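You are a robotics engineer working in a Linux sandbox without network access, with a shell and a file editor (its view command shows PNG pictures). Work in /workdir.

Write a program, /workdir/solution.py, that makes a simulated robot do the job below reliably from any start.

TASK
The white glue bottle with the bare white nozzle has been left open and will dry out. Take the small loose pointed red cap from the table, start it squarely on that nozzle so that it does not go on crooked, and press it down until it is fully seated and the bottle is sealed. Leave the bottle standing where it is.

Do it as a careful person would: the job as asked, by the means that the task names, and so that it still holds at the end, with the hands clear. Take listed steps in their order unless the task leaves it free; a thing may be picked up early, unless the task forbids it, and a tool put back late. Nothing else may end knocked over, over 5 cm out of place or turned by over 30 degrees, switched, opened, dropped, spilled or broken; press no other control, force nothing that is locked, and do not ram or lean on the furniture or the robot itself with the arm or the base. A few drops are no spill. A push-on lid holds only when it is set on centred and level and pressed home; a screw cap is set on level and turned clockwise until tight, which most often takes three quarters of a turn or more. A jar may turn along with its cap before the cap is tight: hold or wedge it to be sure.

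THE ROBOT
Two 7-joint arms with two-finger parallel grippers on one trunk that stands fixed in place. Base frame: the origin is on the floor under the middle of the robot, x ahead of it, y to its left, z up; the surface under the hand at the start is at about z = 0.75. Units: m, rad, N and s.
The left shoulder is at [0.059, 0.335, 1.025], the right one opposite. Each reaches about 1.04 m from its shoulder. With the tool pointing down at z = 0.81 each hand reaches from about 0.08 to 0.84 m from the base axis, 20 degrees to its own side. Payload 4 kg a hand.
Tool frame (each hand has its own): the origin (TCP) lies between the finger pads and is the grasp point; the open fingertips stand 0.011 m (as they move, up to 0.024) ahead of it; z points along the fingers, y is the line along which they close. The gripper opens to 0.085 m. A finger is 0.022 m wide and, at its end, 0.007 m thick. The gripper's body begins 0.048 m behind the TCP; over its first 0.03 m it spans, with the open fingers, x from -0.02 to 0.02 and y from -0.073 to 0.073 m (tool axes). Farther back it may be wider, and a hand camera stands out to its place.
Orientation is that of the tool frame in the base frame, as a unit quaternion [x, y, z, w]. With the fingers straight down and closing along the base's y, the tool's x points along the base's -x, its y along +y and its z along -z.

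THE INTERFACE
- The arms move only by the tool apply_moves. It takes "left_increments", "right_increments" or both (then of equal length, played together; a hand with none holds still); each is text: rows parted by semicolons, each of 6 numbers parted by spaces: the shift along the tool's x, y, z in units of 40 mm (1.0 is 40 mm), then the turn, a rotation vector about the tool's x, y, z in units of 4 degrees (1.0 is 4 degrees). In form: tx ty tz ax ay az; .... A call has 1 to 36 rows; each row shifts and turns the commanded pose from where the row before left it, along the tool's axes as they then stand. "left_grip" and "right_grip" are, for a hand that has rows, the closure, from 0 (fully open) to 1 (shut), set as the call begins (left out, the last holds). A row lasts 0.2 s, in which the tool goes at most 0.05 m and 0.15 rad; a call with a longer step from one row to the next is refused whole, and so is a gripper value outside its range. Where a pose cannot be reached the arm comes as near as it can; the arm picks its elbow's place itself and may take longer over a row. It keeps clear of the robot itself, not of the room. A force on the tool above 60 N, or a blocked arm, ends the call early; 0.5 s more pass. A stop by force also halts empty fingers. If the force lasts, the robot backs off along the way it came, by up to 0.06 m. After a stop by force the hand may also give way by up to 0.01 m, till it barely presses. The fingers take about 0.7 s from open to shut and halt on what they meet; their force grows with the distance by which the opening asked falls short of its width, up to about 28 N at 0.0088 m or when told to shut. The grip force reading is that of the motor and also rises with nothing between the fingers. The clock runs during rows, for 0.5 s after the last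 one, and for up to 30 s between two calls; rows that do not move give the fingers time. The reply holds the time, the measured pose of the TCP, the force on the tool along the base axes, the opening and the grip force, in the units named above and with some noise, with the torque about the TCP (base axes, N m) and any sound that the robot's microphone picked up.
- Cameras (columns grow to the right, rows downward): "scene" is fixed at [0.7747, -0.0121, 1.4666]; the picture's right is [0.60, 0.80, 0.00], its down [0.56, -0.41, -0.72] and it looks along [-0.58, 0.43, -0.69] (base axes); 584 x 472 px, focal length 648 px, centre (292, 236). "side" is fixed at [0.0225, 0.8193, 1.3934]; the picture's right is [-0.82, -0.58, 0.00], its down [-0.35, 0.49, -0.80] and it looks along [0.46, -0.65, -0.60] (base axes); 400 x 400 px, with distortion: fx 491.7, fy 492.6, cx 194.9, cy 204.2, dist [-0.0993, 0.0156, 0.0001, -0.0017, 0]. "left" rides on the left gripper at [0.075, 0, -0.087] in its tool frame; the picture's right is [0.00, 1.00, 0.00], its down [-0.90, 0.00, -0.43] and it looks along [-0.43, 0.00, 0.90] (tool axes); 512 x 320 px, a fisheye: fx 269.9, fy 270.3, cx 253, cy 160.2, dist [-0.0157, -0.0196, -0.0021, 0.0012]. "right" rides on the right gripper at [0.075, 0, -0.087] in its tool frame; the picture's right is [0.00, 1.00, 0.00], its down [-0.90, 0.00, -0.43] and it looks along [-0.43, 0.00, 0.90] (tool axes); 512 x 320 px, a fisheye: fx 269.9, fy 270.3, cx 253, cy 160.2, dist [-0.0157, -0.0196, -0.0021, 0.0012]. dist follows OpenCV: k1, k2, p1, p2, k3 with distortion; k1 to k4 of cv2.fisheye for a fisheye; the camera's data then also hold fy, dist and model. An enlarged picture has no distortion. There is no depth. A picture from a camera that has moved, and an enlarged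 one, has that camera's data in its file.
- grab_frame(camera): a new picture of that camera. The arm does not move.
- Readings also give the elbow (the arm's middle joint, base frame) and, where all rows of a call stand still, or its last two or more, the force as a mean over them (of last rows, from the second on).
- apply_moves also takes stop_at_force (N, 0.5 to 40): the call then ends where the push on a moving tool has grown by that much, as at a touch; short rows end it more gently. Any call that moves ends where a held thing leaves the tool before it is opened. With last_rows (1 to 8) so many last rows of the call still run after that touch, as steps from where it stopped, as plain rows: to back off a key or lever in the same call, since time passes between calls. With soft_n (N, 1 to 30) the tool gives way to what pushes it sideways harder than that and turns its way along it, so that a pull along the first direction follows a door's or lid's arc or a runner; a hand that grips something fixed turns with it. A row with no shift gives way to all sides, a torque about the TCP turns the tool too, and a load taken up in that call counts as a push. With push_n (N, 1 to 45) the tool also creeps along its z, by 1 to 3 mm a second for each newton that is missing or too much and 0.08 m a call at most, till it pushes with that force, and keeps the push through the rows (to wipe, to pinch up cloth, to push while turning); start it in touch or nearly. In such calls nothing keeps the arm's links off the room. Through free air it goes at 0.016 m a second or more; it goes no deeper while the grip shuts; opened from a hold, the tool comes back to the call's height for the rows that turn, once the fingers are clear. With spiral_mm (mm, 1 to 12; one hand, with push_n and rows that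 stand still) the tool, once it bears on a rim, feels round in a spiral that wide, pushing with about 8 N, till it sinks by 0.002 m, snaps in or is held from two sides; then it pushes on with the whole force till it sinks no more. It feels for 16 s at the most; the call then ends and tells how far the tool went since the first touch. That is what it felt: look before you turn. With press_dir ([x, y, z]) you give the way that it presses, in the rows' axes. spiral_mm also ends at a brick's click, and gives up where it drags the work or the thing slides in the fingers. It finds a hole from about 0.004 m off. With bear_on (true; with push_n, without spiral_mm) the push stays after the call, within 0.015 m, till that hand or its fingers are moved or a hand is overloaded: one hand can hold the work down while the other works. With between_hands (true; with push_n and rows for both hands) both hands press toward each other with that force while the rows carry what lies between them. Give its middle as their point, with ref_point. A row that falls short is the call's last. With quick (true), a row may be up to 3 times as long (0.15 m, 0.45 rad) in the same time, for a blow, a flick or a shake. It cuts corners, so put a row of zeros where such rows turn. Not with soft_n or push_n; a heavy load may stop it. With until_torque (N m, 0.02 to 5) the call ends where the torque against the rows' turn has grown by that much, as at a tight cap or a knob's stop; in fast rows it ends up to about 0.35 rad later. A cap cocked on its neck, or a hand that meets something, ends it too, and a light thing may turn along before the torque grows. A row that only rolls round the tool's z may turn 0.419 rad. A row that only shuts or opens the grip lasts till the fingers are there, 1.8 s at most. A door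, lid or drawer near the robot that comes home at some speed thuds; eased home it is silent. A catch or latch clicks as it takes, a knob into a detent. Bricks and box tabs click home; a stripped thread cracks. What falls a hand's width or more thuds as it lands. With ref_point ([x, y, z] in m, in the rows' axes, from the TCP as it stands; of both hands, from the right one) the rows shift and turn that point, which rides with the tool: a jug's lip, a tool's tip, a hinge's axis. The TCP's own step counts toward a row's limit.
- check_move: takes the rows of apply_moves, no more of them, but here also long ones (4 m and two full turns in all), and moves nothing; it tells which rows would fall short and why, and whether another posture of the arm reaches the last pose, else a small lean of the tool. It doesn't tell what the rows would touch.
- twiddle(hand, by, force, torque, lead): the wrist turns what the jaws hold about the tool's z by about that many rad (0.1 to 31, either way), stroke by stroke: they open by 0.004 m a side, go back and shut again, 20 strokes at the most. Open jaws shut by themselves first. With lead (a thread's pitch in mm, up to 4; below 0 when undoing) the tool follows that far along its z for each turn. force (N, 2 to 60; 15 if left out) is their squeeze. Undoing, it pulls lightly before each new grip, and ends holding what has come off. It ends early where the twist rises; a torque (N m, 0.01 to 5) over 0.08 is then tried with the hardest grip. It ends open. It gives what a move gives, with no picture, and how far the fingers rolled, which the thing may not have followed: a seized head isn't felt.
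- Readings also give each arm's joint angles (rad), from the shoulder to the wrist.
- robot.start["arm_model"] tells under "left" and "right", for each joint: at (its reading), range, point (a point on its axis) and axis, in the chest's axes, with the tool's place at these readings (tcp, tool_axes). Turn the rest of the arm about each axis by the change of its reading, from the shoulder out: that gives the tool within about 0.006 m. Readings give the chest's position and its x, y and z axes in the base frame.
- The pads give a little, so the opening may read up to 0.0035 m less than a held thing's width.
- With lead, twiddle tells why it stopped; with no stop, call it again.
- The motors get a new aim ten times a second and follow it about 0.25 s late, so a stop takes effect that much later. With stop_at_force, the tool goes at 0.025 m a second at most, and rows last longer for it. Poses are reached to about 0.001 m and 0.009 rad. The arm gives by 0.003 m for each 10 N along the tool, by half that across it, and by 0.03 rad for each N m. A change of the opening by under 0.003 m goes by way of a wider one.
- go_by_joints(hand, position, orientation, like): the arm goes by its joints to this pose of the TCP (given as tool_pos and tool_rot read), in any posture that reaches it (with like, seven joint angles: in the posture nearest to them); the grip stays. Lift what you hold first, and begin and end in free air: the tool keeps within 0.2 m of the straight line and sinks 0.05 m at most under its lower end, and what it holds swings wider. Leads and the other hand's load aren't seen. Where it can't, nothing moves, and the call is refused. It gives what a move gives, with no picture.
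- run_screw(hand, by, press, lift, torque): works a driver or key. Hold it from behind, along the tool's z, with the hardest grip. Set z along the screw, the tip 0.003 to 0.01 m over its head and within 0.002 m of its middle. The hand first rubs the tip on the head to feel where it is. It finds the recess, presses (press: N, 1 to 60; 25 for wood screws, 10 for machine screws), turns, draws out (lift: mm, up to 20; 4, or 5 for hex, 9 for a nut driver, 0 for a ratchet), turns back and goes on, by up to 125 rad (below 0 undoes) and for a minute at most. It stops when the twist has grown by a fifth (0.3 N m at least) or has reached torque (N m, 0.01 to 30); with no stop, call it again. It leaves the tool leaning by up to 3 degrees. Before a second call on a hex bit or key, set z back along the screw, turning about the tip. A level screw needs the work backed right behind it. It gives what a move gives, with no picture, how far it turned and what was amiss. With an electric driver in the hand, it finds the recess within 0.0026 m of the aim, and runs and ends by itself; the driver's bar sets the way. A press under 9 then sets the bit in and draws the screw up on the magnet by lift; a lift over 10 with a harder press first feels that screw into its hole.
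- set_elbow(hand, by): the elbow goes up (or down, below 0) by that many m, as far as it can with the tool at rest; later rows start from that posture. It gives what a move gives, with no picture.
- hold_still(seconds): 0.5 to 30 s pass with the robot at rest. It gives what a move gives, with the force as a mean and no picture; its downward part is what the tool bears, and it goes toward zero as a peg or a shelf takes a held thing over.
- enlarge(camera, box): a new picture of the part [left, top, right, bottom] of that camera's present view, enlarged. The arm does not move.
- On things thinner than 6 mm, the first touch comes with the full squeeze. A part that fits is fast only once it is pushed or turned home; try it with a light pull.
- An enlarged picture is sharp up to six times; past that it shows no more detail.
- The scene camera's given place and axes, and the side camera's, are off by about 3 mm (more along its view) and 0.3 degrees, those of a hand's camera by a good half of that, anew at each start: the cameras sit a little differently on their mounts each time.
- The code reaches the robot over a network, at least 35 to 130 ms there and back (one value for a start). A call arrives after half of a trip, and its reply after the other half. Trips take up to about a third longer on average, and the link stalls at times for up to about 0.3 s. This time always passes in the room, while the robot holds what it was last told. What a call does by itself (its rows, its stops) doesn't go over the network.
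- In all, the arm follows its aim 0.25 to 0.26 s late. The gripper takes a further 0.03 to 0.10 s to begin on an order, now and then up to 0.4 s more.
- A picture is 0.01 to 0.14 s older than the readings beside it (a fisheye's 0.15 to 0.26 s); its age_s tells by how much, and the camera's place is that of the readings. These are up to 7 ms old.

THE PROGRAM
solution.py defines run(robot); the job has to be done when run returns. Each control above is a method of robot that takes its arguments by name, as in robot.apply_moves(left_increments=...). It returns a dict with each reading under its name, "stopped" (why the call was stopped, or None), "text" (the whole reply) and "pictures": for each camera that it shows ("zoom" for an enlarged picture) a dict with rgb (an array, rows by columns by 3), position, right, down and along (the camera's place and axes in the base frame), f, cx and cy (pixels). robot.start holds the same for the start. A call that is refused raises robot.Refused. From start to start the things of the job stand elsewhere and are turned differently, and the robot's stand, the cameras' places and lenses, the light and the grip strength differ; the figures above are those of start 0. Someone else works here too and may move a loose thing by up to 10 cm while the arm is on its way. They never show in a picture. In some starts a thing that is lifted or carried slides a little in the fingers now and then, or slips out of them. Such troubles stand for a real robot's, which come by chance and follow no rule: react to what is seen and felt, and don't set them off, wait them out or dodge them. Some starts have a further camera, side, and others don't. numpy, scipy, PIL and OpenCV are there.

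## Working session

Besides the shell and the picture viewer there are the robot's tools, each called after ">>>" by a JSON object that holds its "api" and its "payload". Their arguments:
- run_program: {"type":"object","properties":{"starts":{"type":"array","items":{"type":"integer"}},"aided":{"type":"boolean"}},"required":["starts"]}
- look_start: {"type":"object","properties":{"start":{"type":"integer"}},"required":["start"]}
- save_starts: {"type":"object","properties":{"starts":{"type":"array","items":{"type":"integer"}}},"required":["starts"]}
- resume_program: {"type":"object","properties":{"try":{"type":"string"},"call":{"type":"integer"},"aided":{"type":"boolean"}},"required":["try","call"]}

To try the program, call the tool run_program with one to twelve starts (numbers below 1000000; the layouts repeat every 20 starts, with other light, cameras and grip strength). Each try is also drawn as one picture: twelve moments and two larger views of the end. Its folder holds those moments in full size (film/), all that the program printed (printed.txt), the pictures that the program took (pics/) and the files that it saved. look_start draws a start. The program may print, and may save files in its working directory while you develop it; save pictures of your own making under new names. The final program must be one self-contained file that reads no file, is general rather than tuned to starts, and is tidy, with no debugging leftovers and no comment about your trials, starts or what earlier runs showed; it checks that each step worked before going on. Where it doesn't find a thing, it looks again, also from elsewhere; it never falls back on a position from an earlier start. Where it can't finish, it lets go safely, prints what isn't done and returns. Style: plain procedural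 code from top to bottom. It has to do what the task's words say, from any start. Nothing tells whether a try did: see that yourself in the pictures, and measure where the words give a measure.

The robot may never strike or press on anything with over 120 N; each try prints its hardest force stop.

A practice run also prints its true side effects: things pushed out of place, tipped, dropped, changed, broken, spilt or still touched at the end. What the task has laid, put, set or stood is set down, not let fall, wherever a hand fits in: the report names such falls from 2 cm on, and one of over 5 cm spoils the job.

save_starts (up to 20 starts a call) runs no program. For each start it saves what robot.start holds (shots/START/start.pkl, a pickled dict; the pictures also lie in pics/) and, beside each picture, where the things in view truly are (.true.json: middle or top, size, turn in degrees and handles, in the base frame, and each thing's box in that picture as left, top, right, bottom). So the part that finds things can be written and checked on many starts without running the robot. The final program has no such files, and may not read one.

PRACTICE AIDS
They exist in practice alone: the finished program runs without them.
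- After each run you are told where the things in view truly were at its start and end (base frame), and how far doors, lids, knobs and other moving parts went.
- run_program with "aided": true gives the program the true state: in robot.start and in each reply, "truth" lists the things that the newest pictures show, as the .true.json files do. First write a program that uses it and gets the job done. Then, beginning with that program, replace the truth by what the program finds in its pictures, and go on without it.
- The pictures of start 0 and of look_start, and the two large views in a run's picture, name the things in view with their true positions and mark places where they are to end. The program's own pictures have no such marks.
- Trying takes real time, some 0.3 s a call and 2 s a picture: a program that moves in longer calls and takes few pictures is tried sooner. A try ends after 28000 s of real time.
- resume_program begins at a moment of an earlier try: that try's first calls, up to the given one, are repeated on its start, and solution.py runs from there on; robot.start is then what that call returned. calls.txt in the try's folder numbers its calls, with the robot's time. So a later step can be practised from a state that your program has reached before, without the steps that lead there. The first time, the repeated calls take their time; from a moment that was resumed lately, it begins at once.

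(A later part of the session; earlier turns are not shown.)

>>> {"api": "run_program", "payload": {"starts": [110,111,112,113,114,115,116,117,118,119]}}

```text
start 110: the program ran to its end; ended at 94 s after 65 calls; force stops 0; side effects: none; picture: runs/027_start110/film.png
truly, at the start (base frame, m): spare glue bottle middle [0.599, 0.131, 0.814], turned -157.0 degrees; count key middle [0.677, -0.117, 0.804], slid to -0.0 (shut 0.0, open 0.006); clear key middle [0.693, -0.101, 0.803], slid to -0.0 (shut 0.0, open 0.006); batch card middle [0.589, -0.243, 0.75], turned -163.0 degrees; tally counter middle [0.686, -0.113, 0.773], turned 45.0 degrees; rubber stamp middle [0.585, -0.342, 0.789], turned 107.0 degrees; ink pad middle [0.492, -0.372, 0.758], turned 45.0 degrees; paste cap middle [0.768, -0.041, 0.765], turned 67.0 degrees; paper paste bottle middle [0.821, -0.063, 0.765], turned 67.0 degrees; spare glue cap middle [0.7, 0.148, 0.763], turned 45.0 degrees; banded sleeve middle [0.825, -0.383, 0.787]; banded sleeve middle [0.825, -0.384, 0.789]; bundle's top sleeve middle [0.826, -0.386, 0.79]
truly, at the end (base frame, m): spare glue bottle middle [0.599, 0.13, 0.814], turned -158.0 degrees; spare glue cap middle [0.599, 0.13, 0.872], turned 38.0 degrees; count key middle [0.677, -0.117, 0.804], slid to -0.0 (shut 0.0, open 0.006); paste cap middle [0.768, -0.041, 0.765], turned 67.0 degrees; tally counter middle [0.686, -0.113, 0.773], turned 45.0 degrees; paper paste bottle middle [0.821, -0.063, 0.765], turned 67.0 degrees; ink pad middle [0.492, -0.372, 0.758], turned 45.0 degrees; tape dispenser middle [0.917, 0.008, 0.782], turned 137.0 degrees; tape roll middle [0.93, -0.004, 0.802], turned to -0.0 degrees (shut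 0.0, open 360.0); rubber stamp middle [0.585, -0.342, 0.789], turned 107.0 degrees; pen cap middle [0.948, 0.039, 0.757], turned 44.0 degrees
truly, parts that move: count key slides from 0 (shut) to 6 (open) mm: -0 at the start, -0 to -0 on the way, -0 at the end; clear key slides from 0 (shut) to 6 (open) mm: -0 at the start, -0 to -0 on the way, -0 at the end; tape roll turns from 0 (shut) to 360 (open) degrees: -0 at the start, -0 to -0 on the way, -0 at the end
The cap is seated and the bottle is sealed.

start 111: the program ran to its end; ended at 105 s after 70 calls; force stops 0; side effects: none; picture: runs/027_start111/film.png
truly, at the start (base frame, m): spare glue bottle middle [0.489, -0.1, 0.814], turned 109.0 degrees; rubber stamp middle [0.585, -0.412, 0.789], turned 107.0 degrees; batch card middle [0.589, -0.313, 0.75], turned -163.0 degrees; count key middle [0.677, -0.188, 0.804], slid to -0.0 (shut 0.0, open 0.006); ink pad middle [0.492, -0.442, 0.758], turned 45.0 degrees; clear key middle [0.693, -0.171, 0.803], slid to -0.0 (shut 0.0, open 0.006); tally counter middle [0.686, -0.184, 0.773], turned 45.0 degrees; spare glue cap middle [0.7, 0.078, 0.763], turned 45.0 degrees
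truly, at the end (base frame, m): spare glue bottle middle [0.489, -0.1, 0.814], turned 109.0 degrees; spare glue cap middle [0.489, -0.1, 0.872], turned 38.0 degrees; count key middle [0.677, -0.188, 0.804], slid to -0.0 (shut 0.0, open 0.006); clear key middle [0.693, -0.171, 0.803], slid to -0.0 (shut 0.0, open 0.006); tally counter middle [0.686, -0.184, 0.773], turned 45.0 degrees; batch card middle [0.589, -0.313, 0.75], turned -163.0 degrees; paste cap middle [0.768, -0.112, 0.765], turned 67.0 degrees; rubber stamp middle [0.585, -0.412, 0.789], turned 107.0 degrees; ink pad middle [0.492, -0.442, 0.758], turned 45.0 degrees; paper paste bottle middle [0.821, -0.134, 0.765], turned 67.0 degrees
truly, parts that move: count key slides from 0 (shut) to 6 (open) mm: -0 at the start, -0 to -0 on the way, -0 at the end; clear key slides from 0 (shut) to 6 (open) mm: -0 at the start, -0 to -0 on the way, -0 at the end; tape roll turns from 0 (shut) to 360 (open) degrees: -0 at the start, -0 to -0 on the way, -0 at the end
The cap is seated and the bottle is sealed.

start 112: the program ran to its end; ended at 96 s after 66 calls; force stops 0; side effects: none; picture: runs/027_start112/film.png
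truly, at the start (base frame, m): spare glue bottle middle [0.357, 0.363, 0.814], turned 127.0 degrees; spare glue cap middle [0.44, 0.5, 0.763], turned 90.0 degrees; batch card middle [0.638, 0.145, 0.75], turned -118.0 degrees; ink pad middle [0.66, -0.015, 0.758], turned 90.0 degrees; rubber stamp middle [0.705, 0.072, 0.789], turned 152.0 degrees; clear key middle [0.611, 0.319, 0.803], slid to -0.0 (shut 0.0, open 0.006); paste cap middle [0.622, 0.415, 0.765], turned 112.0 degrees; count key middle [0.611, 0.296, 0.804], slid to -0.0 (shut 0.0, open 0.006); tally counter middle [0.615, 0.305, 0.773], turned 90.0 degrees
truly, at the end (base frame, m): spare glue bottle middle [0.357, 0.363, 0.814], turned 127.0 degrees; spare glue cap middle [0.357, 0.363, 0.872], turned 88.0 degrees; clear key middle [0.611, 0.319, 0.803], slid to -0.0 (shut 0.0, open 0.006); count key middle [0.611, 0.296, 0.804], slid to -0.0 (shut 0.0, open 0.006); tally counter middle [0.615, 0.305, 0.773], turned 90.0 degrees; paste cap middle [0.622, 0.415, 0.765], turned 112.0 degrees; paper paste bottle middle [0.675, 0.436, 0.765], turned 112.0 degrees; batch card middle [0.638, 0.145, 0.75], turned -118.0 degrees
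truly, parts that move: clear key slides from 0 (shut) to 6 (open) mm: -0 at the start, -0 to -0 on the way, -0 at the end; count key slides from 0 (shut) to 6 (open) mm: -0 at the start, -0 to -0 on the way, -0 at the end; tape roll turns from 0 (shut) to 360 (open) degrees: -0 at the start, -0 to -0 on the way, -0 at the end
The cap is seated and the bottle is sealed.

start 113: the program ran to its end; ended at 172 s after 128 calls; force stops 0; side effects: none; picture: runs/027_start113/film.png
truly, at the start (base frame, m): spare glue bottle middle [0.66, -0.109, 0.814], turned -131.0 degrees; count key middle [0.677, -0.188, 0.804], slid to -0.0 (shut 0.0, open 0.006); clear key middle [0.693, -0.171, 0.803], slid to -0.0 (shut 0.0, open 0.006); batch card middle [0.589, -0.313, 0.75], turned -163.0 degrees; tally counter middle [0.686, -0.184, 0.773], turned 45.0 degrees; rubber stamp middle [0.585, -0.412, 0.789], turned 107.0 degrees; ink pad middle [0.492, -0.442, 0.758], turned 45.0 degrees; paste cap middle [0.768, -0.112, 0.765], turned 67.0 degrees
truly, at the end (base frame, m): spare glue bottle middle [0.661, -0.109, 0.814], turned -131.0 degrees; spare glue cap middle [0.661, -0.109, 0.872], turned 75.0 degrees; clear key middle [0.693, -0.171, 0.803], slid to -0.0 (shut 0.0, open 0.006); count key middle [0.677, -0.188, 0.804], slid to -0.0 (shut 0.0, open 0.006); tally counter middle [0.686, -0.184, 0.773], turned 45.0 degrees; paste cap middle [0.768, -0.112, 0.765], turned 67.0 degrees; paper paste bottle middle [0.821, -0.134, 0.765], turned 67.0 degrees; batch card middle [0.589, -0.313, 0.75], turned -163.0 degrees; tape roll middle [0.93, -0.074, 0.802], turned to -0.0 degrees (shut 0.0, open 360.0); tape dispenser middle [0.917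, -0.062, 0.782], turned 137.0 degrees; pen cap middle [0.948, -0.032, 0.757], turned 44.0 degrees; rubber stamp middle [0.585, -0.412, 0.789], turned 107.0 degrees; banded sleeve middle [0.825, -0.453, 0.787]; banded sleeve middle [0.825, -0.454, 0.789]; bundle's top sleeve middle [0.826, -0.456, 0.79]
truly, parts that move: count key slides from 0 (shut) to 6 (open) mm: -0 at the start, -0 to -0 on the way, -0 at the end; clear key slides from 0 (shut) to 6 (open) mm: -0 at the start, -0 to -0 on the way, -0 at the end; tape roll turns from 0 (shut) to 360 (open) degrees: -0 at the start, -0 to -0 on the way, -0 at the end
The cap is seated and the bottle is sealed.

start 114: the program ran to its end; ended at 114 s after 73 calls; force stops 0; side effects: none; picture: runs/027_start114/film.png
truly, at the start (base frame, m): spare glue bottle middle [0.614, -0.144, 0.814], turned -169.0 degrees; spare glue cap middle [0.7, 0.007, 0.763], turned 45.0 degrees; count key middle [0.677, -0.258, 0.804], slid to -0.0 (shut 0.0, open 0.006); batch card middle [0.589, -0.384, 0.75], turned -163.0 degrees; clear key middle [0.693, -0.242, 0.803], slid to -0.0 (shut 0.0, open 0.006)
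truly, at the end (base frame, m): spare glue bottle middle [0.614, -0.144, 0.814], turned -169.0 degrees; spare glue cap middle [0.614, -0.144, 0.872], turned 52.0 degrees; clear key middle [0.693, -0.242, 0.803], slid to -0.0 (shut 0.0, open 0.006); count key middle [0.677, -0.258, 0.804], slid to -0.0 (shut 0.0, open 0.006); tally counter middle [0.686, -0.255, 0.773], turned 45.0 degrees; paste cap middle [0.768, -0.182, 0.765], turned 67.0 degrees; paper paste bottle middle [0.821, -0.205, 0.765], turned 67.0 degrees; batch card middle [0.589, -0.384, 0.75], turned -163.0 degrees; tape roll middle [0.93, -0.145, 0.802], turned to -0.0 degrees (shut 0.0, open 360.0); tape dispenser middle [0.917, -0.133, 0.782], turned 137.0 degrees; rubber stamp middle [0.585, -0.483, 0.789], turned 107.0 degrees; pen cap middle [0.948, -0.103, 0.757], turned 44.0 degrees
truly, parts that move: count key slides from 0 (shut) to 6 (open) mm: -0 at the start, -0 to -0 on the way, -0 at the end; clear key slides from 0 (shut) to 6 (open) mm: -0 at the start, -0 to -0 on the way, -0 at the end; tape roll turns from 0 (shut) to 360 (open) degrees: -0 at the start, -0 to -0 on the way, -0 at the end
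The cap is seated and the bottle is sealed.

start 115: the program ran to its end; ended at 94 s after 64 calls; force stops 0; side effects: none; picture: runs/027_start115/film.png
truly, at the start (base frame, m): spare glue bottle middle [0.486, 0.356, 0.814], turned -125.0 degrees; spare glue cap middle [0.39, 0.5, 0.763], turned 90.0 degrees; clear key middle [0.561, 0.319, 0.803], slid to -0.0 (shut 0.0, open 0.006); paste cap middle [0.572, 0.414, 0.765], turned 112.0 degrees; batch card middle [0.588, 0.145, 0.75], turned -118.0 degrees; ink pad middle [0.61, -0.015, 0.758], turned 90.0 degrees; count key middle [0.561, 0.296, 0.804], slid to -0.0 (shut 0.0, open 0.006); rubber stamp middle [0.655, 0.072, 0.789], turned 152.0 degrees; tape roll middle [0.66, 0.555, 0.802], turned to -0.0 degrees (shut 0.0, open 360.0); tape dispenser middle [0.643, 0.555, 0.782], turned -178.0 degrees; tally counter middle [0.565, 0.305, 0.773], turned 90.0 degrees; paper paste bottle middle [0.625, 0.436, 0.765], turned 112.0 degrees
truly, at the end (base frame, m): spare glue bottle middle [0.486, 0.356, 0.814], turned -125.0 degrees; spare glue cap middle [0.486, 0.356, 0.872], turned 87.0 degrees; clear key middle [0.561, 0.319, 0.803], slid to -0.0 (shut 0.0, open 0.006); count key middle [0.561, 0.296, 0.804], slid to -0.0 (shut 0.0, open 0.006); tally counter middle [0.565, 0.305, 0.773], turned 90.0 degrees; paste cap middle [0.572, 0.414, 0.765], turned 112.0 degrees; paper paste bottle middle [0.625, 0.436, 0.765], turned 112.0 degrees; tape roll middle [0.66, 0.555, 0.802], turned to -0.0 degrees (shut 0.0, open 360.0); tape dispenser middle [0.643, 0.555, 0.782], turned -178.0 degrees; batch card middle [0.588, 0.145, 0.75], turned -118.0 degrees; pen cap middle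 [0.643, 0.598, 0.757], turned 89.0 degrees; rubber stamp middle [0.655, 0.072, 0.789], turned 152.0 degrees; ballpoint pen middle [0.697, 0.603, 0.755], turned 89.0 degrees; banded sleeve middle [0.854, 0.213, 0.787]; banded sleeve middle [0.855, 0.212, 0.789]; bundle's top sleeve middle [0.856, 0.211, 0.79]
truly, parts that move: clear key slides from 0 (shut) to 6 (open) mm: -0 at the start, -0 to -0 on the way, -0 at the end; count key slides from 0 (shut) to 6 (open) mm: -0 at the start, -0 to -0 on the way, -0 at the end; tape roll turns from 0 (shut) to 360 (open) degrees: -0 at the start, -0 to -0 on the way, -0 at the end
The cap is seated and the bottle is sealed.

start 116: the program ran to its end; ended at 172 s after 111 calls; force stops 0; side effects: none; picture: runs/027_start116/film.png
truly, at the start (base frame, m): spare glue bottle middle [0.569, -0.06, 0.814], turned -51.0 degrees; count key middle [0.712, -0.223, 0.804], slid to -0.0 (shut 0.0, open 0.006); clear key middle [0.728, -0.207, 0.803], slid to -0.0 (shut 0.0, open 0.006); batch card middle [0.624, -0.349, 0.75], turned -163.0 degrees; tally counter middle [0.721, -0.219, 0.773], turned 45.0 degrees; rubber stamp middle [0.62, -0.448, 0.789], turned 107.0 degrees; ink pad middle [0.527, -0.478, 0.758], turned 45.0 degrees; paste cap middle [0.803, -0.147, 0.765], turned 67.0 degrees
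truly, at the end (base frame, m): spare glue bottle middle [0.569, -0.06, 0.814], turned -51.0 degrees; spare glue cap middle [0.569, -0.06, 0.872], turned 136.0 degrees; count key middle [0.712, -0.223, 0.804], slid to -0.0 (shut 0.0, open 0.006); clear key middle [0.728, -0.207, 0.803], slid to -0.0 (shut 0.0, open 0.006); tally counter middle [0.721, -0.219, 0.773], turned 45.0 degrees; paste cap middle [0.803, -0.147, 0.765], turned 67.0 degrees; batch card middle [0.624, -0.349, 0.75], turned -163.0 degrees; paper paste bottle middle [0.856, -0.169, 0.765], turned 67.0 degrees; tape roll middle [0.966, -0.11, 0.802], turned to -0.0 degrees (shut 0.0, open 360.0); tape dispenser middle [0.953, -0.098, 0.782], turned 137.0 degrees
truly, parts that move: count key slides from 0 (shut) to 6 (open) mm: -0 at the start, -0 to -0 on the way, -0 at the end; clear key slides from 0 (shut) to 6 (open) mm: -0 at the start, -0 to -0 on the way, -0 at the end; tape roll turns from 0 (shut) to 360 (open) degrees: -0 at the start, -0 to -0 on the way, -0 at the end
The cap is seated and the bottle is sealed.

start 117: the program ran to its end; ended at 91 s after 63 calls; force stops 0; side effects: none; picture: runs/027_start117/film.png
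truly, at the start (base frame, m): spare glue bottle middle [0.331, 0.292, 0.814], turned -173.0 degrees; clear key middle [0.561, 0.369, 0.803], slid to -0.0 (shut 0.0, open 0.006); count key middle [0.561, 0.346, 0.804], slid to -0.0 (shut 0.0, open 0.006); spare glue cap middle [0.39, 0.55, 0.763], turned 90.0 degrees; paste cap middle [0.572, 0.464, 0.765], turned 112.0 degrees; tally counter middle [0.565, 0.355, 0.773], turned 90.0 degrees; rubber stamp middle [0.655, 0.122, 0.789], turned 152.0 degrees; ink pad middle [0.61, 0.035, 0.758], turned 90.0 degrees; batch card middle [0.588, 0.195, 0.75], turned -118.0 degrees; paper paste bottle middle [0.625, 0.486, 0.765], turned 112.0 degrees; tape roll middle [0.66, 0.605, 0.802], turned to -0.0 degrees (shut 0.0, open 360.0); tape dispenser middle [0.643, 0.605, 0.782], turned -178.0 degrees; pen cap middle [0.643, 0.648, 0.757], turned 89.0 degrees; ballpoint pen middle [0.697, 0.653, 0.755], turned 89.0 degrees
truly, at the end (base frame, m): spare glue bottle middle [0.331, 0.292, 0.814], turned -173.0 degrees; spare glue cap middle [0.331, 0.292, 0.872], turned 55.0 degrees; count key middle [0.561, 0.346, 0.804], slid to -0.0 (shut 0.0, open 0.006); clear key middle [0.561, 0.369, 0.803], slid to -0.0 (shut 0.0, open 0.006); tally counter middle [0.565, 0.355, 0.773], turned 90.0 degrees; batch card middle [0.588, 0.195, 0.75], turned -118.0 degrees; paste cap middle [0.572, 0.464, 0.765], turned 112.0 degrees; rubber stamp middle [0.655, 0.122, 0.789], turned 152.0 degrees; paper paste bottle middle [0.625, 0.486, 0.765], turned 112.0 degrees
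truly, parts that move: clear key slides from 0 (shut) to 6 (open) mm: -0 at the start, -0 to -0 on the way, -0 at the end; count key slides from 0 (shut) to 6 (open) mm: -0 at the start, -0 to -0 on the way, -0 at the end; tape roll turns from 0 (shut) to 360 (open) degrees: -0 at the start, -0 to -0 on the way, -0 at the end
The cap is seated and the bottle is sealed.

start 118: the program ran to its end; ended at 95 s after 65 calls; force stops 0; side effects: none; picture: runs/027_start118/film.png
truly, at the start (base frame, m): spare glue bottle middle [0.518, -0.074, 0.814], turned -89.0 degrees; batch card middle [0.589, -0.313, 0.75], turned -163.0 degrees; rubber stamp middle [0.585, -0.412, 0.789], turned 107.0 degrees; count key middle [0.677, -0.188, 0.804], slid to -0.0 (shut 0.0, open 0.006); clear key middle [0.693, -0.171, 0.803], slid to -0.0 (shut 0.0, open 0.006); ink pad middle [0.492, -0.442, 0.758], turned 45.0 degrees; spare glue cap middle [0.7, 0.078, 0.763], turned 45.0 degrees; tally counter middle [0.686, -0.184, 0.773], turned 45.0 degrees; paste cap middle [0.768, -0.112, 0.765], turned 67.0 degrees
truly, at the end (base frame, m): spare glue bottle middle [0.517, -0.074, 0.814], turned -88.0 degrees; spare glue cap middle [0.517, -0.074, 0.872], turned 48.0 degrees; count key middle [0.677, -0.188, 0.804], slid to -0.0 (shut 0.0, open 0.006); clear key middle [0.693, -0.171, 0.803], slid to -0.0 (shut 0.0, open 0.006); tally counter middle [0.686, -0.184, 0.773], turned 45.0 degrees; paste cap middle [0.768, -0.112, 0.765], turned 67.0 degrees; batch card middle [0.589, -0.313, 0.75], turned -163.0 degrees; ink pad middle [0.492, -0.442, 0.758], turned 45.0 degrees; paper paste bottle middle [0.821, -0.134, 0.765], turned 67.0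 degrees; rubber stamp middle [0.585, -0.412, 0.789], turned 107.0 degrees
truly, parts that move: count key slides from 0 (shut) to 6 (open) mm: -0 at the start, -0 to -0 on the way, -0 at the end; clear key slides from 0 (shut) to 6 (open) mm: -0 at the start, -0 to -0 on the way, -0 at the end; tape roll turns from 0 (shut) to 360 (open) degrees: -0 at the start, -0 to -0 on the way, -0 at the end
The cap is seated and the bottle is sealed.

start 119: the program ran to its end; ended at 90 s after 60 calls; force stops 0; side effects: none; picture: runs/027_start119/film.png
truly, at the start (base frame, m): spare glue bottle middle [0.506, 0.282, 0.814], turned -154.0 degrees; spare glue cap middle [0.44, 0.5, 0.763], turned 90.0 degrees; tape roll middle [0.71, 0.555, 0.802], turned to -0.0 degrees (shut 0.0, open 360.0); tape dispenser middle [0.693, 0.555, 0.782], turned -178.0 degrees; paste cap middle [0.622, 0.414, 0.765], turned 112.0 degrees; pen cap middle [0.693, 0.598, 0.757], turned 89.0 degrees; paper paste bottle middle [0.675, 0.436, 0.765], turned 112.0 degrees; clear key middle [0.611, 0.319, 0.803], slid to -0.0 (shut 0.0, open 0.006); clear plastic bag middle [0.725, 0.718, 0.772]; count key middle [0.611, 0.296, 0.804], slid to -0.0 (shut 0.0, open 0.006); ballpoint pen middle [0.747, 0.603, 0.755], turned 89.0 degrees; banded pouch stack middle [0.748, 0.704, 0.774], turned 90.0 degrees; green plastic bag middle [0.707, 0.726, 0.75]; tally counter middle [0.615, 0.305, 0.773], turned 90.0 degrees; batch card middle [0.638, 0.145, 0.75], turned -118.0 degrees
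truly, at the end (base frame, m): spare glue bottle middle [0.506, 0.282, 0.814], turned -154.0 degrees; spare glue cap middle [0.506, 0.282, 0.872], turned 86.0 degrees; count key middle [0.611, 0.296, 0.804], slid to -0.0 (shut 0.0, open 0.006); clear key middle [0.611, 0.319, 0.803], slid to -0.0 (shut 0.0, open 0.006); tally counter middle [0.615, 0.305, 0.773], turned 90.0 degrees; paste cap middle [0.622, 0.414, 0.765], turned 112.0 degrees; batch card middle [0.638, 0.145, 0.75], turned -118.0 degrees; paper paste bottle middle [0.675, 0.436, 0.765], turned 112.0 degrees; rubber stamp middle [0.705, 0.072, 0.789], turned 152.0 degrees; tape roll middle [0.71, 0.555, 0.802], turned to -0.0 degrees (shut 0.0, open 360.0); tape dispenser middle [0.693, 0.555, 0.782], turned -178.0 degrees; ink pad middle [0.66, -0.015, 0.758], turned 90.0 degrees; pen cap middle [0.693, 0.598, 0.757], turned 89.0 degrees
truly, parts that move: tape roll turns from 0 (shut) to 360 (open) degrees: -0 at the start, -0 to -0 on the way, -0 at the end; clear key slides from 0 (shut) to 6 (open) mm: -0 at the start, -0 to -0 on the way, -0 at the end; count key slides from 0 (shut) to 6 (open) mm: -0 at the start, -0 to -0 on the way, -0 at the end
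The cap is seated and the bottle is sealed.
```

```bash
cd /workdir && python3 dev/sum.py 027 | head -120; wc -l dev/vis.py dev/act.py; ls
```

```text
027_start110 noreach0 stand g2.1/0 snap2 g1.0/0 | The cap is seated and the bottle is sealed.
027_start111 noreach0 stand g1.1/1 snap3 g-0.1/0 | The cap is seated and the bottle is sealed.
027_start112 noreach0 stand g1.8/0 snap3 g0.6/0 | The cap is seated and the bottle is sealed.
027_start113 noreach0 stand SLIP held_cap- held_cap- stand SLIP held_cap- held_cap- stand g2.0/0 snap2 g0.3/0 | The cap is seated and the bottle is sealed.
027_start114 noreach0 stand g0.6/3 snap1 g-0.9/2 | The cap is seated and the bottle is sealed.
027_start115 noreach0 stand g2.1/1 snap3 g0.5/1 | The cap is seated and the bottle is sealed.
027_start116 noreach1 stand SLIP held_cap- held_cap- LYING g1.0/1 snap2 g-0.2/1 | The cap is seated and the bottle is sealed.
027_start117 noreach0 stand g1.1/0 snap2 g-0.6/1 | The cap is seated and the bottle is sealed.
027_start118 noreach0 stand g2.7/0 snap2 g1.3/1 | The cap is seated and the bottle is sealed.
027_start119 noreach0 stand g1.1/2 snap2 g0.1/2 | The cap is seated and the bottle is sealed.
  330 dev/vis.py
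  708 dev/act.py
 1038 total
dev
log.txt
pics
runs
shots
solution.py
start0
```

```bash
cd /workdir && cat dev/vis.py
```

```text
"""Seal the open glue bottle: take the red cap from the table, start it squarely on the nozzle, press it home.

Bottle and cap are found by fitting their outlines in the pictures. After a mishap the job begins again from
what is then seen.
"""
import re
from itertools import product

import cv2
import numpy as np
from scipy.ndimage import map_coordinates, maximum_filter
from scipy.spatial.transform import Rotation as Rot

UP = np.array([0.0, 0.0, 1.0])
TABLE_Z = 0.75

# Shapes in mm. Round parts: (radius, height). Body: (half width, half depth, corner radius, height).
CAP_PROFILE = [(8.1, 0.0), (8.3, 2.2), (7.2, 12.7), (4.85, 22.3), (2.7, 25.0)]
NOZZLE_PROFILE = [(5.9, 108.5), (4.4, 117.8), (1.8, 128.6)]
COLLAR_PROFILE = [(13.4, 95.5), (13.9, 105.1), (13.2, 108.4)]
BODY_PROFILE = [(26.5, 13, 6, 0), (28.5, 15, 7, 3), (28.5, 15, 7, 76), (26.5, 14, 7, 84), (21, 11.5, 7, 90)]


def unit(v):
    return v / (np.linalg.norm(v, axis=-1, keepdims=True) + 1e-12)


def solid(profile):
    """Surface points (m) of a convex part given by its cross-sections."""
    angle = (np.arange(48) + 0.5) * np.pi / 24
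    c, s = np.cos(angle), np.sin(angle)
    rings = []
    for section in profile:
        a, b, r, h = section if len(section) == 4 else (section[0],) * 3 + (section[1],)
        rings.append(np.c_[np.sign(c) * (a - r) + r * c, np.sign(s) * (b - r) + r * s, np.full(48, h)])
    return np.vstack(rings) / 1000


CAP, NOZZLE, COLLAR, BODY = (solid(p) for p in (CAP_PROFILE, NOZZLE_PROFILE, COLLAR_PROFILE, BODY_PROFILE))
BOTTLE = [(NOZZLE, 10), (COLLAR, 16), (BODY, 40)]  # parts, and how many outline points each gets
BOTTLE_HEIGHT = 0.129
BOTTLE_BOXES = [(0.0285, 0.015, 0.09), (0.014, 0.014, 0.109), (0.005, 0.005, BOTTLE_HEIGHT)]
CAP_MIDDLE = 0.0105  # of its outline, from the mouth
SEAT = 0.1086  # height of the seated cap's mouth over the bottle's foot
SEATED_CAP = CAP + SEAT * UP
CAP_TOP = SEAT + 0.025
GRIP_HEIGHT = SEAT + 0.005  # of the fingertips' lower corners at the cap, clear of the collar

# The hand, in the tool's frame.
HANDS = ("left", "right")
FINGERTIP = 0.024
FINGER_HALF_WIDTH = 0.011
WRIST = 0.31
HAND = np.array([(x, side * y, z, r) for side in (-1, 1) for x, y, z, r in [  # balls: middle and radius
    (0, 0.026, 0.013, 0.012), (0, 0.032, -0.01, 0.016), (0, 0.042, -0.035, 0.02), (0, 0.045, -0.06, 0.022),
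    (0, 0, -0.09, 0.045), (0, 0, -0.14, 0.05), (0, 0, -0.2, 0.05), (0, 0, -0.27, 0.05),
    (0.078, 0, -0.1, 0.028), (0.06, 0.025, -0.17, 0.03), (-0.045, 0, -0.11, 0.028)]])

OPENING = 0.036
HOVER = 0.14
LOW_CAMERA = 0.6  # lean of the fingers beyond which the hand's camera comes close to the table
RUN_UP, SWEEP = 0.03, 0.05  # of a push, before and past the cap's middle
LOOKOUTS = [(0.45, 0.1), (0.62, 0.15), (0.85, 0.15), (0.6, 0.55), (0.35, 0.4), (0.4, -0.15), (0.75, -0.15)]
STILL = "0 0 0 0 0 0"
HEADINGS = np.arange(-18, 18) * np.pi / 18
ALL_YAWS = np.arange(12) * np.pi / 12


# ---------------------------------------------------------------- pictures

def project(cam, points):
    """Pixels of points given in the base frame."""
    d = np.asarray(points, float) - cam["position"]
    x, y, z = d @ cam["right"], d @ cam["down"], d @ cam["along"]
    if cam.get("model") == "fisheye":
        k = cam["dist"]
        r = np.hypot(x, y) + 1e-12
        t = np.minimum(np.arctan2(r, z), 1.5)
        scale = t * np.polyval([k[3], k[2], k[1], k[0], 1], t * t) / r
        a, b = x * scale, y * scale
    else:
        a, b = x / np.maximum(z, 1e-3), y / np.maximum(z, 1e-3)
        if cam.get("dist") is not None:
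            k = cam["dist"]
            r2 = np.minimum(a * a + b * b, 1.0)
            scale = np.polyval([k[4], k[1], k[0], 1], r2)
            a, b = (a * scale + 2 * k[2] * a * b + k[3] * (r2 + 2 * a * a),
                    b * scale + 2 * k[3] * a * b + k[2] * (r2 + 2 * b * b))
    return np.stack([cam["cx"] + cam["f"] * a - 0.5, cam["cy"] + cam.get("fy", cam["f"]) * b - 0.5], -1)


def ray(cam, pixels):
    """Unit viewing directions of pixels, in the base frame."""
    xy = (np.reshape(pixels, (-1, 1, 2)) + 0.5 - [cam["cx"], cam["cy"]]) / [cam["f"], cam.get("fy", cam["f"])]
    if cam.get("dist") is not None:
        undistort = cv2.fisheye.undistortPoints if cam.get("model") == "fisheye" else cv2.undistortPoints
        xy = undistort(xy, np.eye(3), np.asarray(cam["dist"], float))
    xy = xy.reshape(-1, 2)
    rays = unit(cam["along"] + xy[:, :1] * cam["right"] + xy[:, 1:] * cam["down"])
    return rays.reshape(np.shape(pixels)[:-1] + (3,))


def at_height(cam, pixels, z):
    d = ray(cam, pixels)
    return cam["position"] + d * ((z - cam["position"][2]) / np.minimum(d[..., 2:], -1e-3))


def in_picture(cam, pixels, margin=2):
    height, width = cam["rgb"].shape[:2]
    u, v = pixels[..., 0], pixels[..., 1]
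    return (u >= margin) & (v >= margin) & (u < width - 1 - margin) & (v < height - 1 - margin)


def sample(image, pixels):
    return map_coordinates(image, [pixels[..., 1], pixels[..., 0]], order=1, mode="nearest")


def redness(rgb):
    r, g, b = np.moveaxis(cv2.GaussianBlur(rgb.astype(np.float32), (0, 0), 0.7), 2, 0)
    rest = np.maximum(g, 0.8 * b)
    return (r - rest) / (r + rest + 12)


def is_red(cam, points):
    """Whether most of these places look red."""
    if "redness" not in cam:
        cam["redness"] = redness(cam["rgb"])
    return bool((sample(cam["redness"], project(cam, points)) > 0.12).mean() > 0.7)


def trace(points, pixels, count):
    """Evenly spaced points along a closed polygon, with their outward normals in the picture."""
    side = np.roll(pixels, -1, 0) - pixels
    length = np.linalg.norm(side, axis=1) + 1e-9
    ends = np.cumsum(length)
    s = (np.arange(count) + 0.5) * ends[-1] / count
    i = np.searchsorted(ends, s)
    part = ((s - ends[i] + length[i]) / length[i])[:, None]
    normals = np.c_[side[i, 1], -side[i, 0]] / length[i, None]
    return points[i] + part * (np.roll(points, -1, 0)[i] - points[i]), normals


def outlines(cam, place, turn, parts):
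    """Outline points (own frame) and normals of convex parts; an earlier part hides the later ones."""
    points, normals, covers = [], [], []
    for shape, count in parts:
        pixels = project(cam, place + turn.apply(shape))
        hull = cv2.convexHull(pixels.astype(np.float32), returnPoints=False)[:, 0]
        edge, normal = trace(shape[hull], pixels[hull], count)
        seen = project(cam, place + turn.apply(edge))
        free = np.ones(count, bool)
        for corners in covers:
            side = np.roll(corners, -1, 0) - corners
            offset = seen[:, None] - corners
            free &= (offset[..., 0] * side[:, 1] - offset[..., 1] * side[:, 0] > 0).any(1)
        covers.append(pixels[hull])
        points.append(edge[free])
        normals.append(normal[free])
    return np.vstack(points), np.vstack(normals)


def cap_edges(cam, pixels, normals, steps):
    """Strength of a red-inside, lighter-outside edge at steps along the normals."""
    if "red" not in cam:
        green = cv2.GaussianBlur(cam["rgb"][..., 1].astype(np.float32), (0, 0), 0.7)
        cam["red"] = 0.5 * np.clip(redness(cam["rgb"]), 0, 0.2) - 0.03 * green ** 0.8
    line = pixels[:, None] + steps[:, None] * normals[:, None]
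    return sample(cam["red"], line - normals[:, None]) - sample(cam["red"], line + normals[:, None])


def any_edges(cam, pixels, normals, steps):
    """Strength of an edge of any kind at steps along the normals."""
    if "soft" not in cam:
        cam["soft"] = cv2.GaussianBlur(np.sqrt(cam["rgb"].astype(np.float32) / 255), (0, 0), 0.8)
    line = pixels[:, None] + steps[:, None] * normals[:, None]
    change = [sample(c, line - normals[:, None]) - sample(c, line + normals[:, None])
              for c in np.moveaxis(cam["soft"], 2, 0)]
    return 6 * np.linalg.norm(change, axis=0)


def fit_pose(views, parts, edges, place, turn, spread, reaches):
    """Pull the outlines of parts onto the edges in the views.

    spread tells how far the pose may stray (m along, then rad about, the base axes); reaches are the
    search widths (m) of the rounds. Returns the pose and the share of the outline that lies on an edge.
    """
    spread = np.asarray(spread, float)
    x = np.zeros(6)

    def pose(x):
        return place + x[:3] * spread[:3], Rot.from_rotvec(x[3:] * spread[3:]) * turn

    def misses(x, found):
        p, r = pose(x)
        return np.concatenate([((project(cam, p + r.apply(points)) * normals).sum(1) - aim) * size
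                               for cam, points, normals, aim, size, _ in found])

    for reach in reaches:
        p, r = pose(x)
        found = []
        for cam in views:
            size = np.linalg.norm(p + r.apply(parts[0][0].mean(0)) - cam["position"]) / cam["f"]
            points, normals = outlines(cam, p, r, parts)
            pixels = project(cam, p + r.apply(points))
            width = max(reach / size, 2.5)
            steps = np.arange(-width, width + 0.1, 0.25)
            strength = edges(cam, pixels, normals, steps)
            best = (strength * (1 - 0.5 * (steps / width) ** 2)).argmax(1)
            weight = np.clip(strength[np.arange(len(best)), best] / 0.12, 0, 1) * in_picture(cam, pixels)
            weight *= (best > 0) & (best < len(steps) - 1)
            found.append((cam, points, normals, (pixels * normals).sum(1) + steps[best], size, weight))
        weight = np.concatenate([f[5] for f in found])
        noise = np.concatenate([np.full(len(f[5]), max(reach / 3, f[4])) for f in found])
        for _ in range(3):
            miss = misses(x, found) / noise
            slope = np.stack([(misses(x + 1e-3 * e, found) / noise - miss) * 1e3 for e in np.eye(6)], 1)
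            trust = 0.3 * weight / (1 + miss ** 2)
            x = x - np.linalg.solve((slope.T * trust) @ slope + np.eye(6), (slope.T * trust) @ miss + x)
    return *pose(x), float((weight * (np.abs(misses(x, found)) < 1.5 * noise)).mean())


def yawed(yaw):
    return Rot.from_rotvec([0, 0, yaw])


def edge_map(cam, shrink):
    """The view made smaller, with its edge directions (as doubled angles; faint edges count nearly in full)."""
    if ("edges", shrink) not in cam:
        height, width = cam["rgb"].shape[:2]
        rgb = cv2.resize(cam["rgb"][:height - height % shrink, :width - width % shrink], None,
                         fx=1 / shrink, fy=1 / shrink, interpolation=cv2.INTER_AREA)
        image = cv2.GaussianBlur(np.sqrt(rgb.astype(np.float32) * 255), (0, 0), 0.7)
        gx, gy = cv2.Sobel(image, -1, 1, 0) / 8, cv2.Sobel(image, -1, 0, 1) / 8
        xx, yy, xy = (gx * gx).mean(2), (gy * gy).mean(2), (gx * gy).mean(2)
        scale = np.sqrt(xx + yy + 1e-3) * (np.sqrt(cv2.GaussianBlur(xx + yy, (0, 0), 2.5)) + 1.0)
        light = cv2.blur(rgb.min(2), (5, 5)).astype(np.float32)
        cam["edges", shrink] = {
            **cam, **{key: cam[key] / shrink for key in ("f", "fy", "cx", "cy") if key in cam}, "rgb": rgb,
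            "cos": cv2.GaussianBlur((xx - yy) / scale, (0, 0), 0.8),
            "sin": cv2.GaussianBlur(2 * xy / scale, (0, 0), 0.8),
            "light": np.clip(light / (0.35 * np.percentile(light, 90) + 1), 0, 1)}
    return cam["edges", shrink]


def match_bottle(views, middle, half, step, yaws, parts=BOTTLE):
    """Best score, foot and turn of a standing bottle within a square, by how well edges follow its outline."""
    line = np.arange(-half, half + step / 2, step)
    shifts = np.stack([*np.meshgrid(line, line), np.zeros((len(line),) * 2)], -1).reshape(-1, 3)
    total = np.zeros((len(yaws), len(line), len(line)))
    for view in views:
        size = np.linalg.norm(middle + 0.08 * UP - view["position"]) / view["f"]
        cam = edge_map(view, int(np.clip(round(0.45 * step / size), 1, 8)))
        inner = project(cam, middle + shifts[:, None] + np.outer([0.06, 0.085, 0.1], UP))
        likely = (sample(cam["light"], inner) * in_picture(cam, inner, 0)).mean(1)
        if likely.max() < 0.6:
            continue
        for k, yaw in enumerate(yaws):
            points, normals = outlines(cam, middle, yawed(yaw), parts)
            pixels = np.rint(project(cam, middle + yawed(yaw).apply(points) + shifts[:, None])).astype(int)
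            seen = in_picture(cam, pixels)
            u, v = pixels[..., 0] * seen, pixels[..., 1] * seen
            nx, ny = normals.T
            match = cam["cos"][v, u] * (nx * nx - ny * ny) + cam["sin"][v, u] * 2 * nx * ny
            score = ((np.minimum(match, 0.8) * seen).mean(1) * likely).reshape(len(line), -1)
            if len(views) > 1:
                score = 0.2 * score + 0.8 * maximum_filter(score, 3)
            total[k] += np.maximum(score - 0.1, 0) ** 1.5
    k, i = divmod(total.argmax(), len(shifts))
    return float(total.max()), middle + shifts[i], yaws[k]


def bottle_candidates(views, table_z):
    """Likely (score, foot, turn) of a standing bottle anywhere near the robot, the best first."""
    rough = [match_bottle(views, np.array([x, y, table_z]), 0.042, 0.006, np.arange(6) * np.pi / 6)
             for x in np.arange(0.22, 0.95, 0.09) for y in np.arange(-0.54, 0.82, 0.09)]
    rough.sort(key=lambda r: -r[0])
    fine = [match_bottle(views, foot, 0.012, 0.003, ALL_YAWS) for _, foot, _ in rough[:15]]
    found = []
    for entry in sorted(fine, key=lambda r: -r[0]):
        if all(np.linalg.norm(entry[1] - other[1]) > 0.025 for other in found):
            found.append(entry)
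    return found


def red_blobs(cam):
    """Red patches of a picture: (pixels, mean lightness around the patch)."""
    count, labels, stats, _ = cv2.connectedComponentsWithStats((redness(cam["rgb"]) > 0.22).astype(np.uint8))
    light = cam["rgb"].min(2).astype(np.float32)
    light /= np.percentile(light, 90)
    blobs = []
    for i in np.flatnonzero(stats[:, cv2.CC_STAT_AREA] >= 8):
        if i == 0:
            continue
        x, y, w, h, area = stats[i]
        pad = int(0.6 * np.sqrt(area)) + 3
        window = np.s_[max(y - pad, 0):y + h + pad, max(x - pad, 0):x + w + pad]
        mask = labels[window] == i
        gap = cv2.distanceTransform((~mask).astype(np.uint8), cv2.DIST_L2, 3)
        ring = light[window][(gap > pad / 2) & (gap <= pad)]
        if len(ring):
            blobs.append((np.argwhere(mask)[:, ::-1] + [window[1].start, window[0].start], float((ring > 0.4).mean())))
    return blobs


def cap_sized_blobs(cam, place):
    """Middles (pixels) of the red patches that are about as large as the cap would be at a place."""
    area = np.pi * (0.009 * cam["f"] / np.linalg.norm(place - cam["position"])) ** 2
    return [pixels.mean(0) for pixels, _ in red_blobs(cam) if 0.4 < len(pixels) / area < 2.6]


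def cap_candidates(views, table_z):
    """Middles of red things of the cap's size that lie on the light table, the likeliest first."""
    sightings = []
    for cam in views:
        for pixels, on_table in red_blobs(cam):
            place = at_height(cam, pixels.mean(0), table_z + 0.01)
            if not (0.1 < place[0] < 1.1 and -0.75 < place[1] < 1.0):
                continue
            size = len(pixels) / cv2.contourArea(cv2.convexHull(
                project(cam, place - 0.01 * UP + CAP).astype(np.float32)))
            if 0.25 < size < 2.0 and on_table > 0.25:
                sightings.append((place, on_table ** 2 * np.exp(-2 * np.log(size) ** 2)))
    found = []
    while sightings:
        seed = max(sightings, key=lambda s: s[1])[0]
        near = [s for s in sightings if np.linalg.norm(s[0] - seed) < 0.025]
        sightings = [s for s in sightings if np.linalg.norm(s[0] - seed) >= 0.025]
        weights = [s[1] for s in near]
        found.append((np.average([s[0] for s in near], 0, weights), sum(weights)))
    return sorted(found, key=lambda f: -f[1])
```

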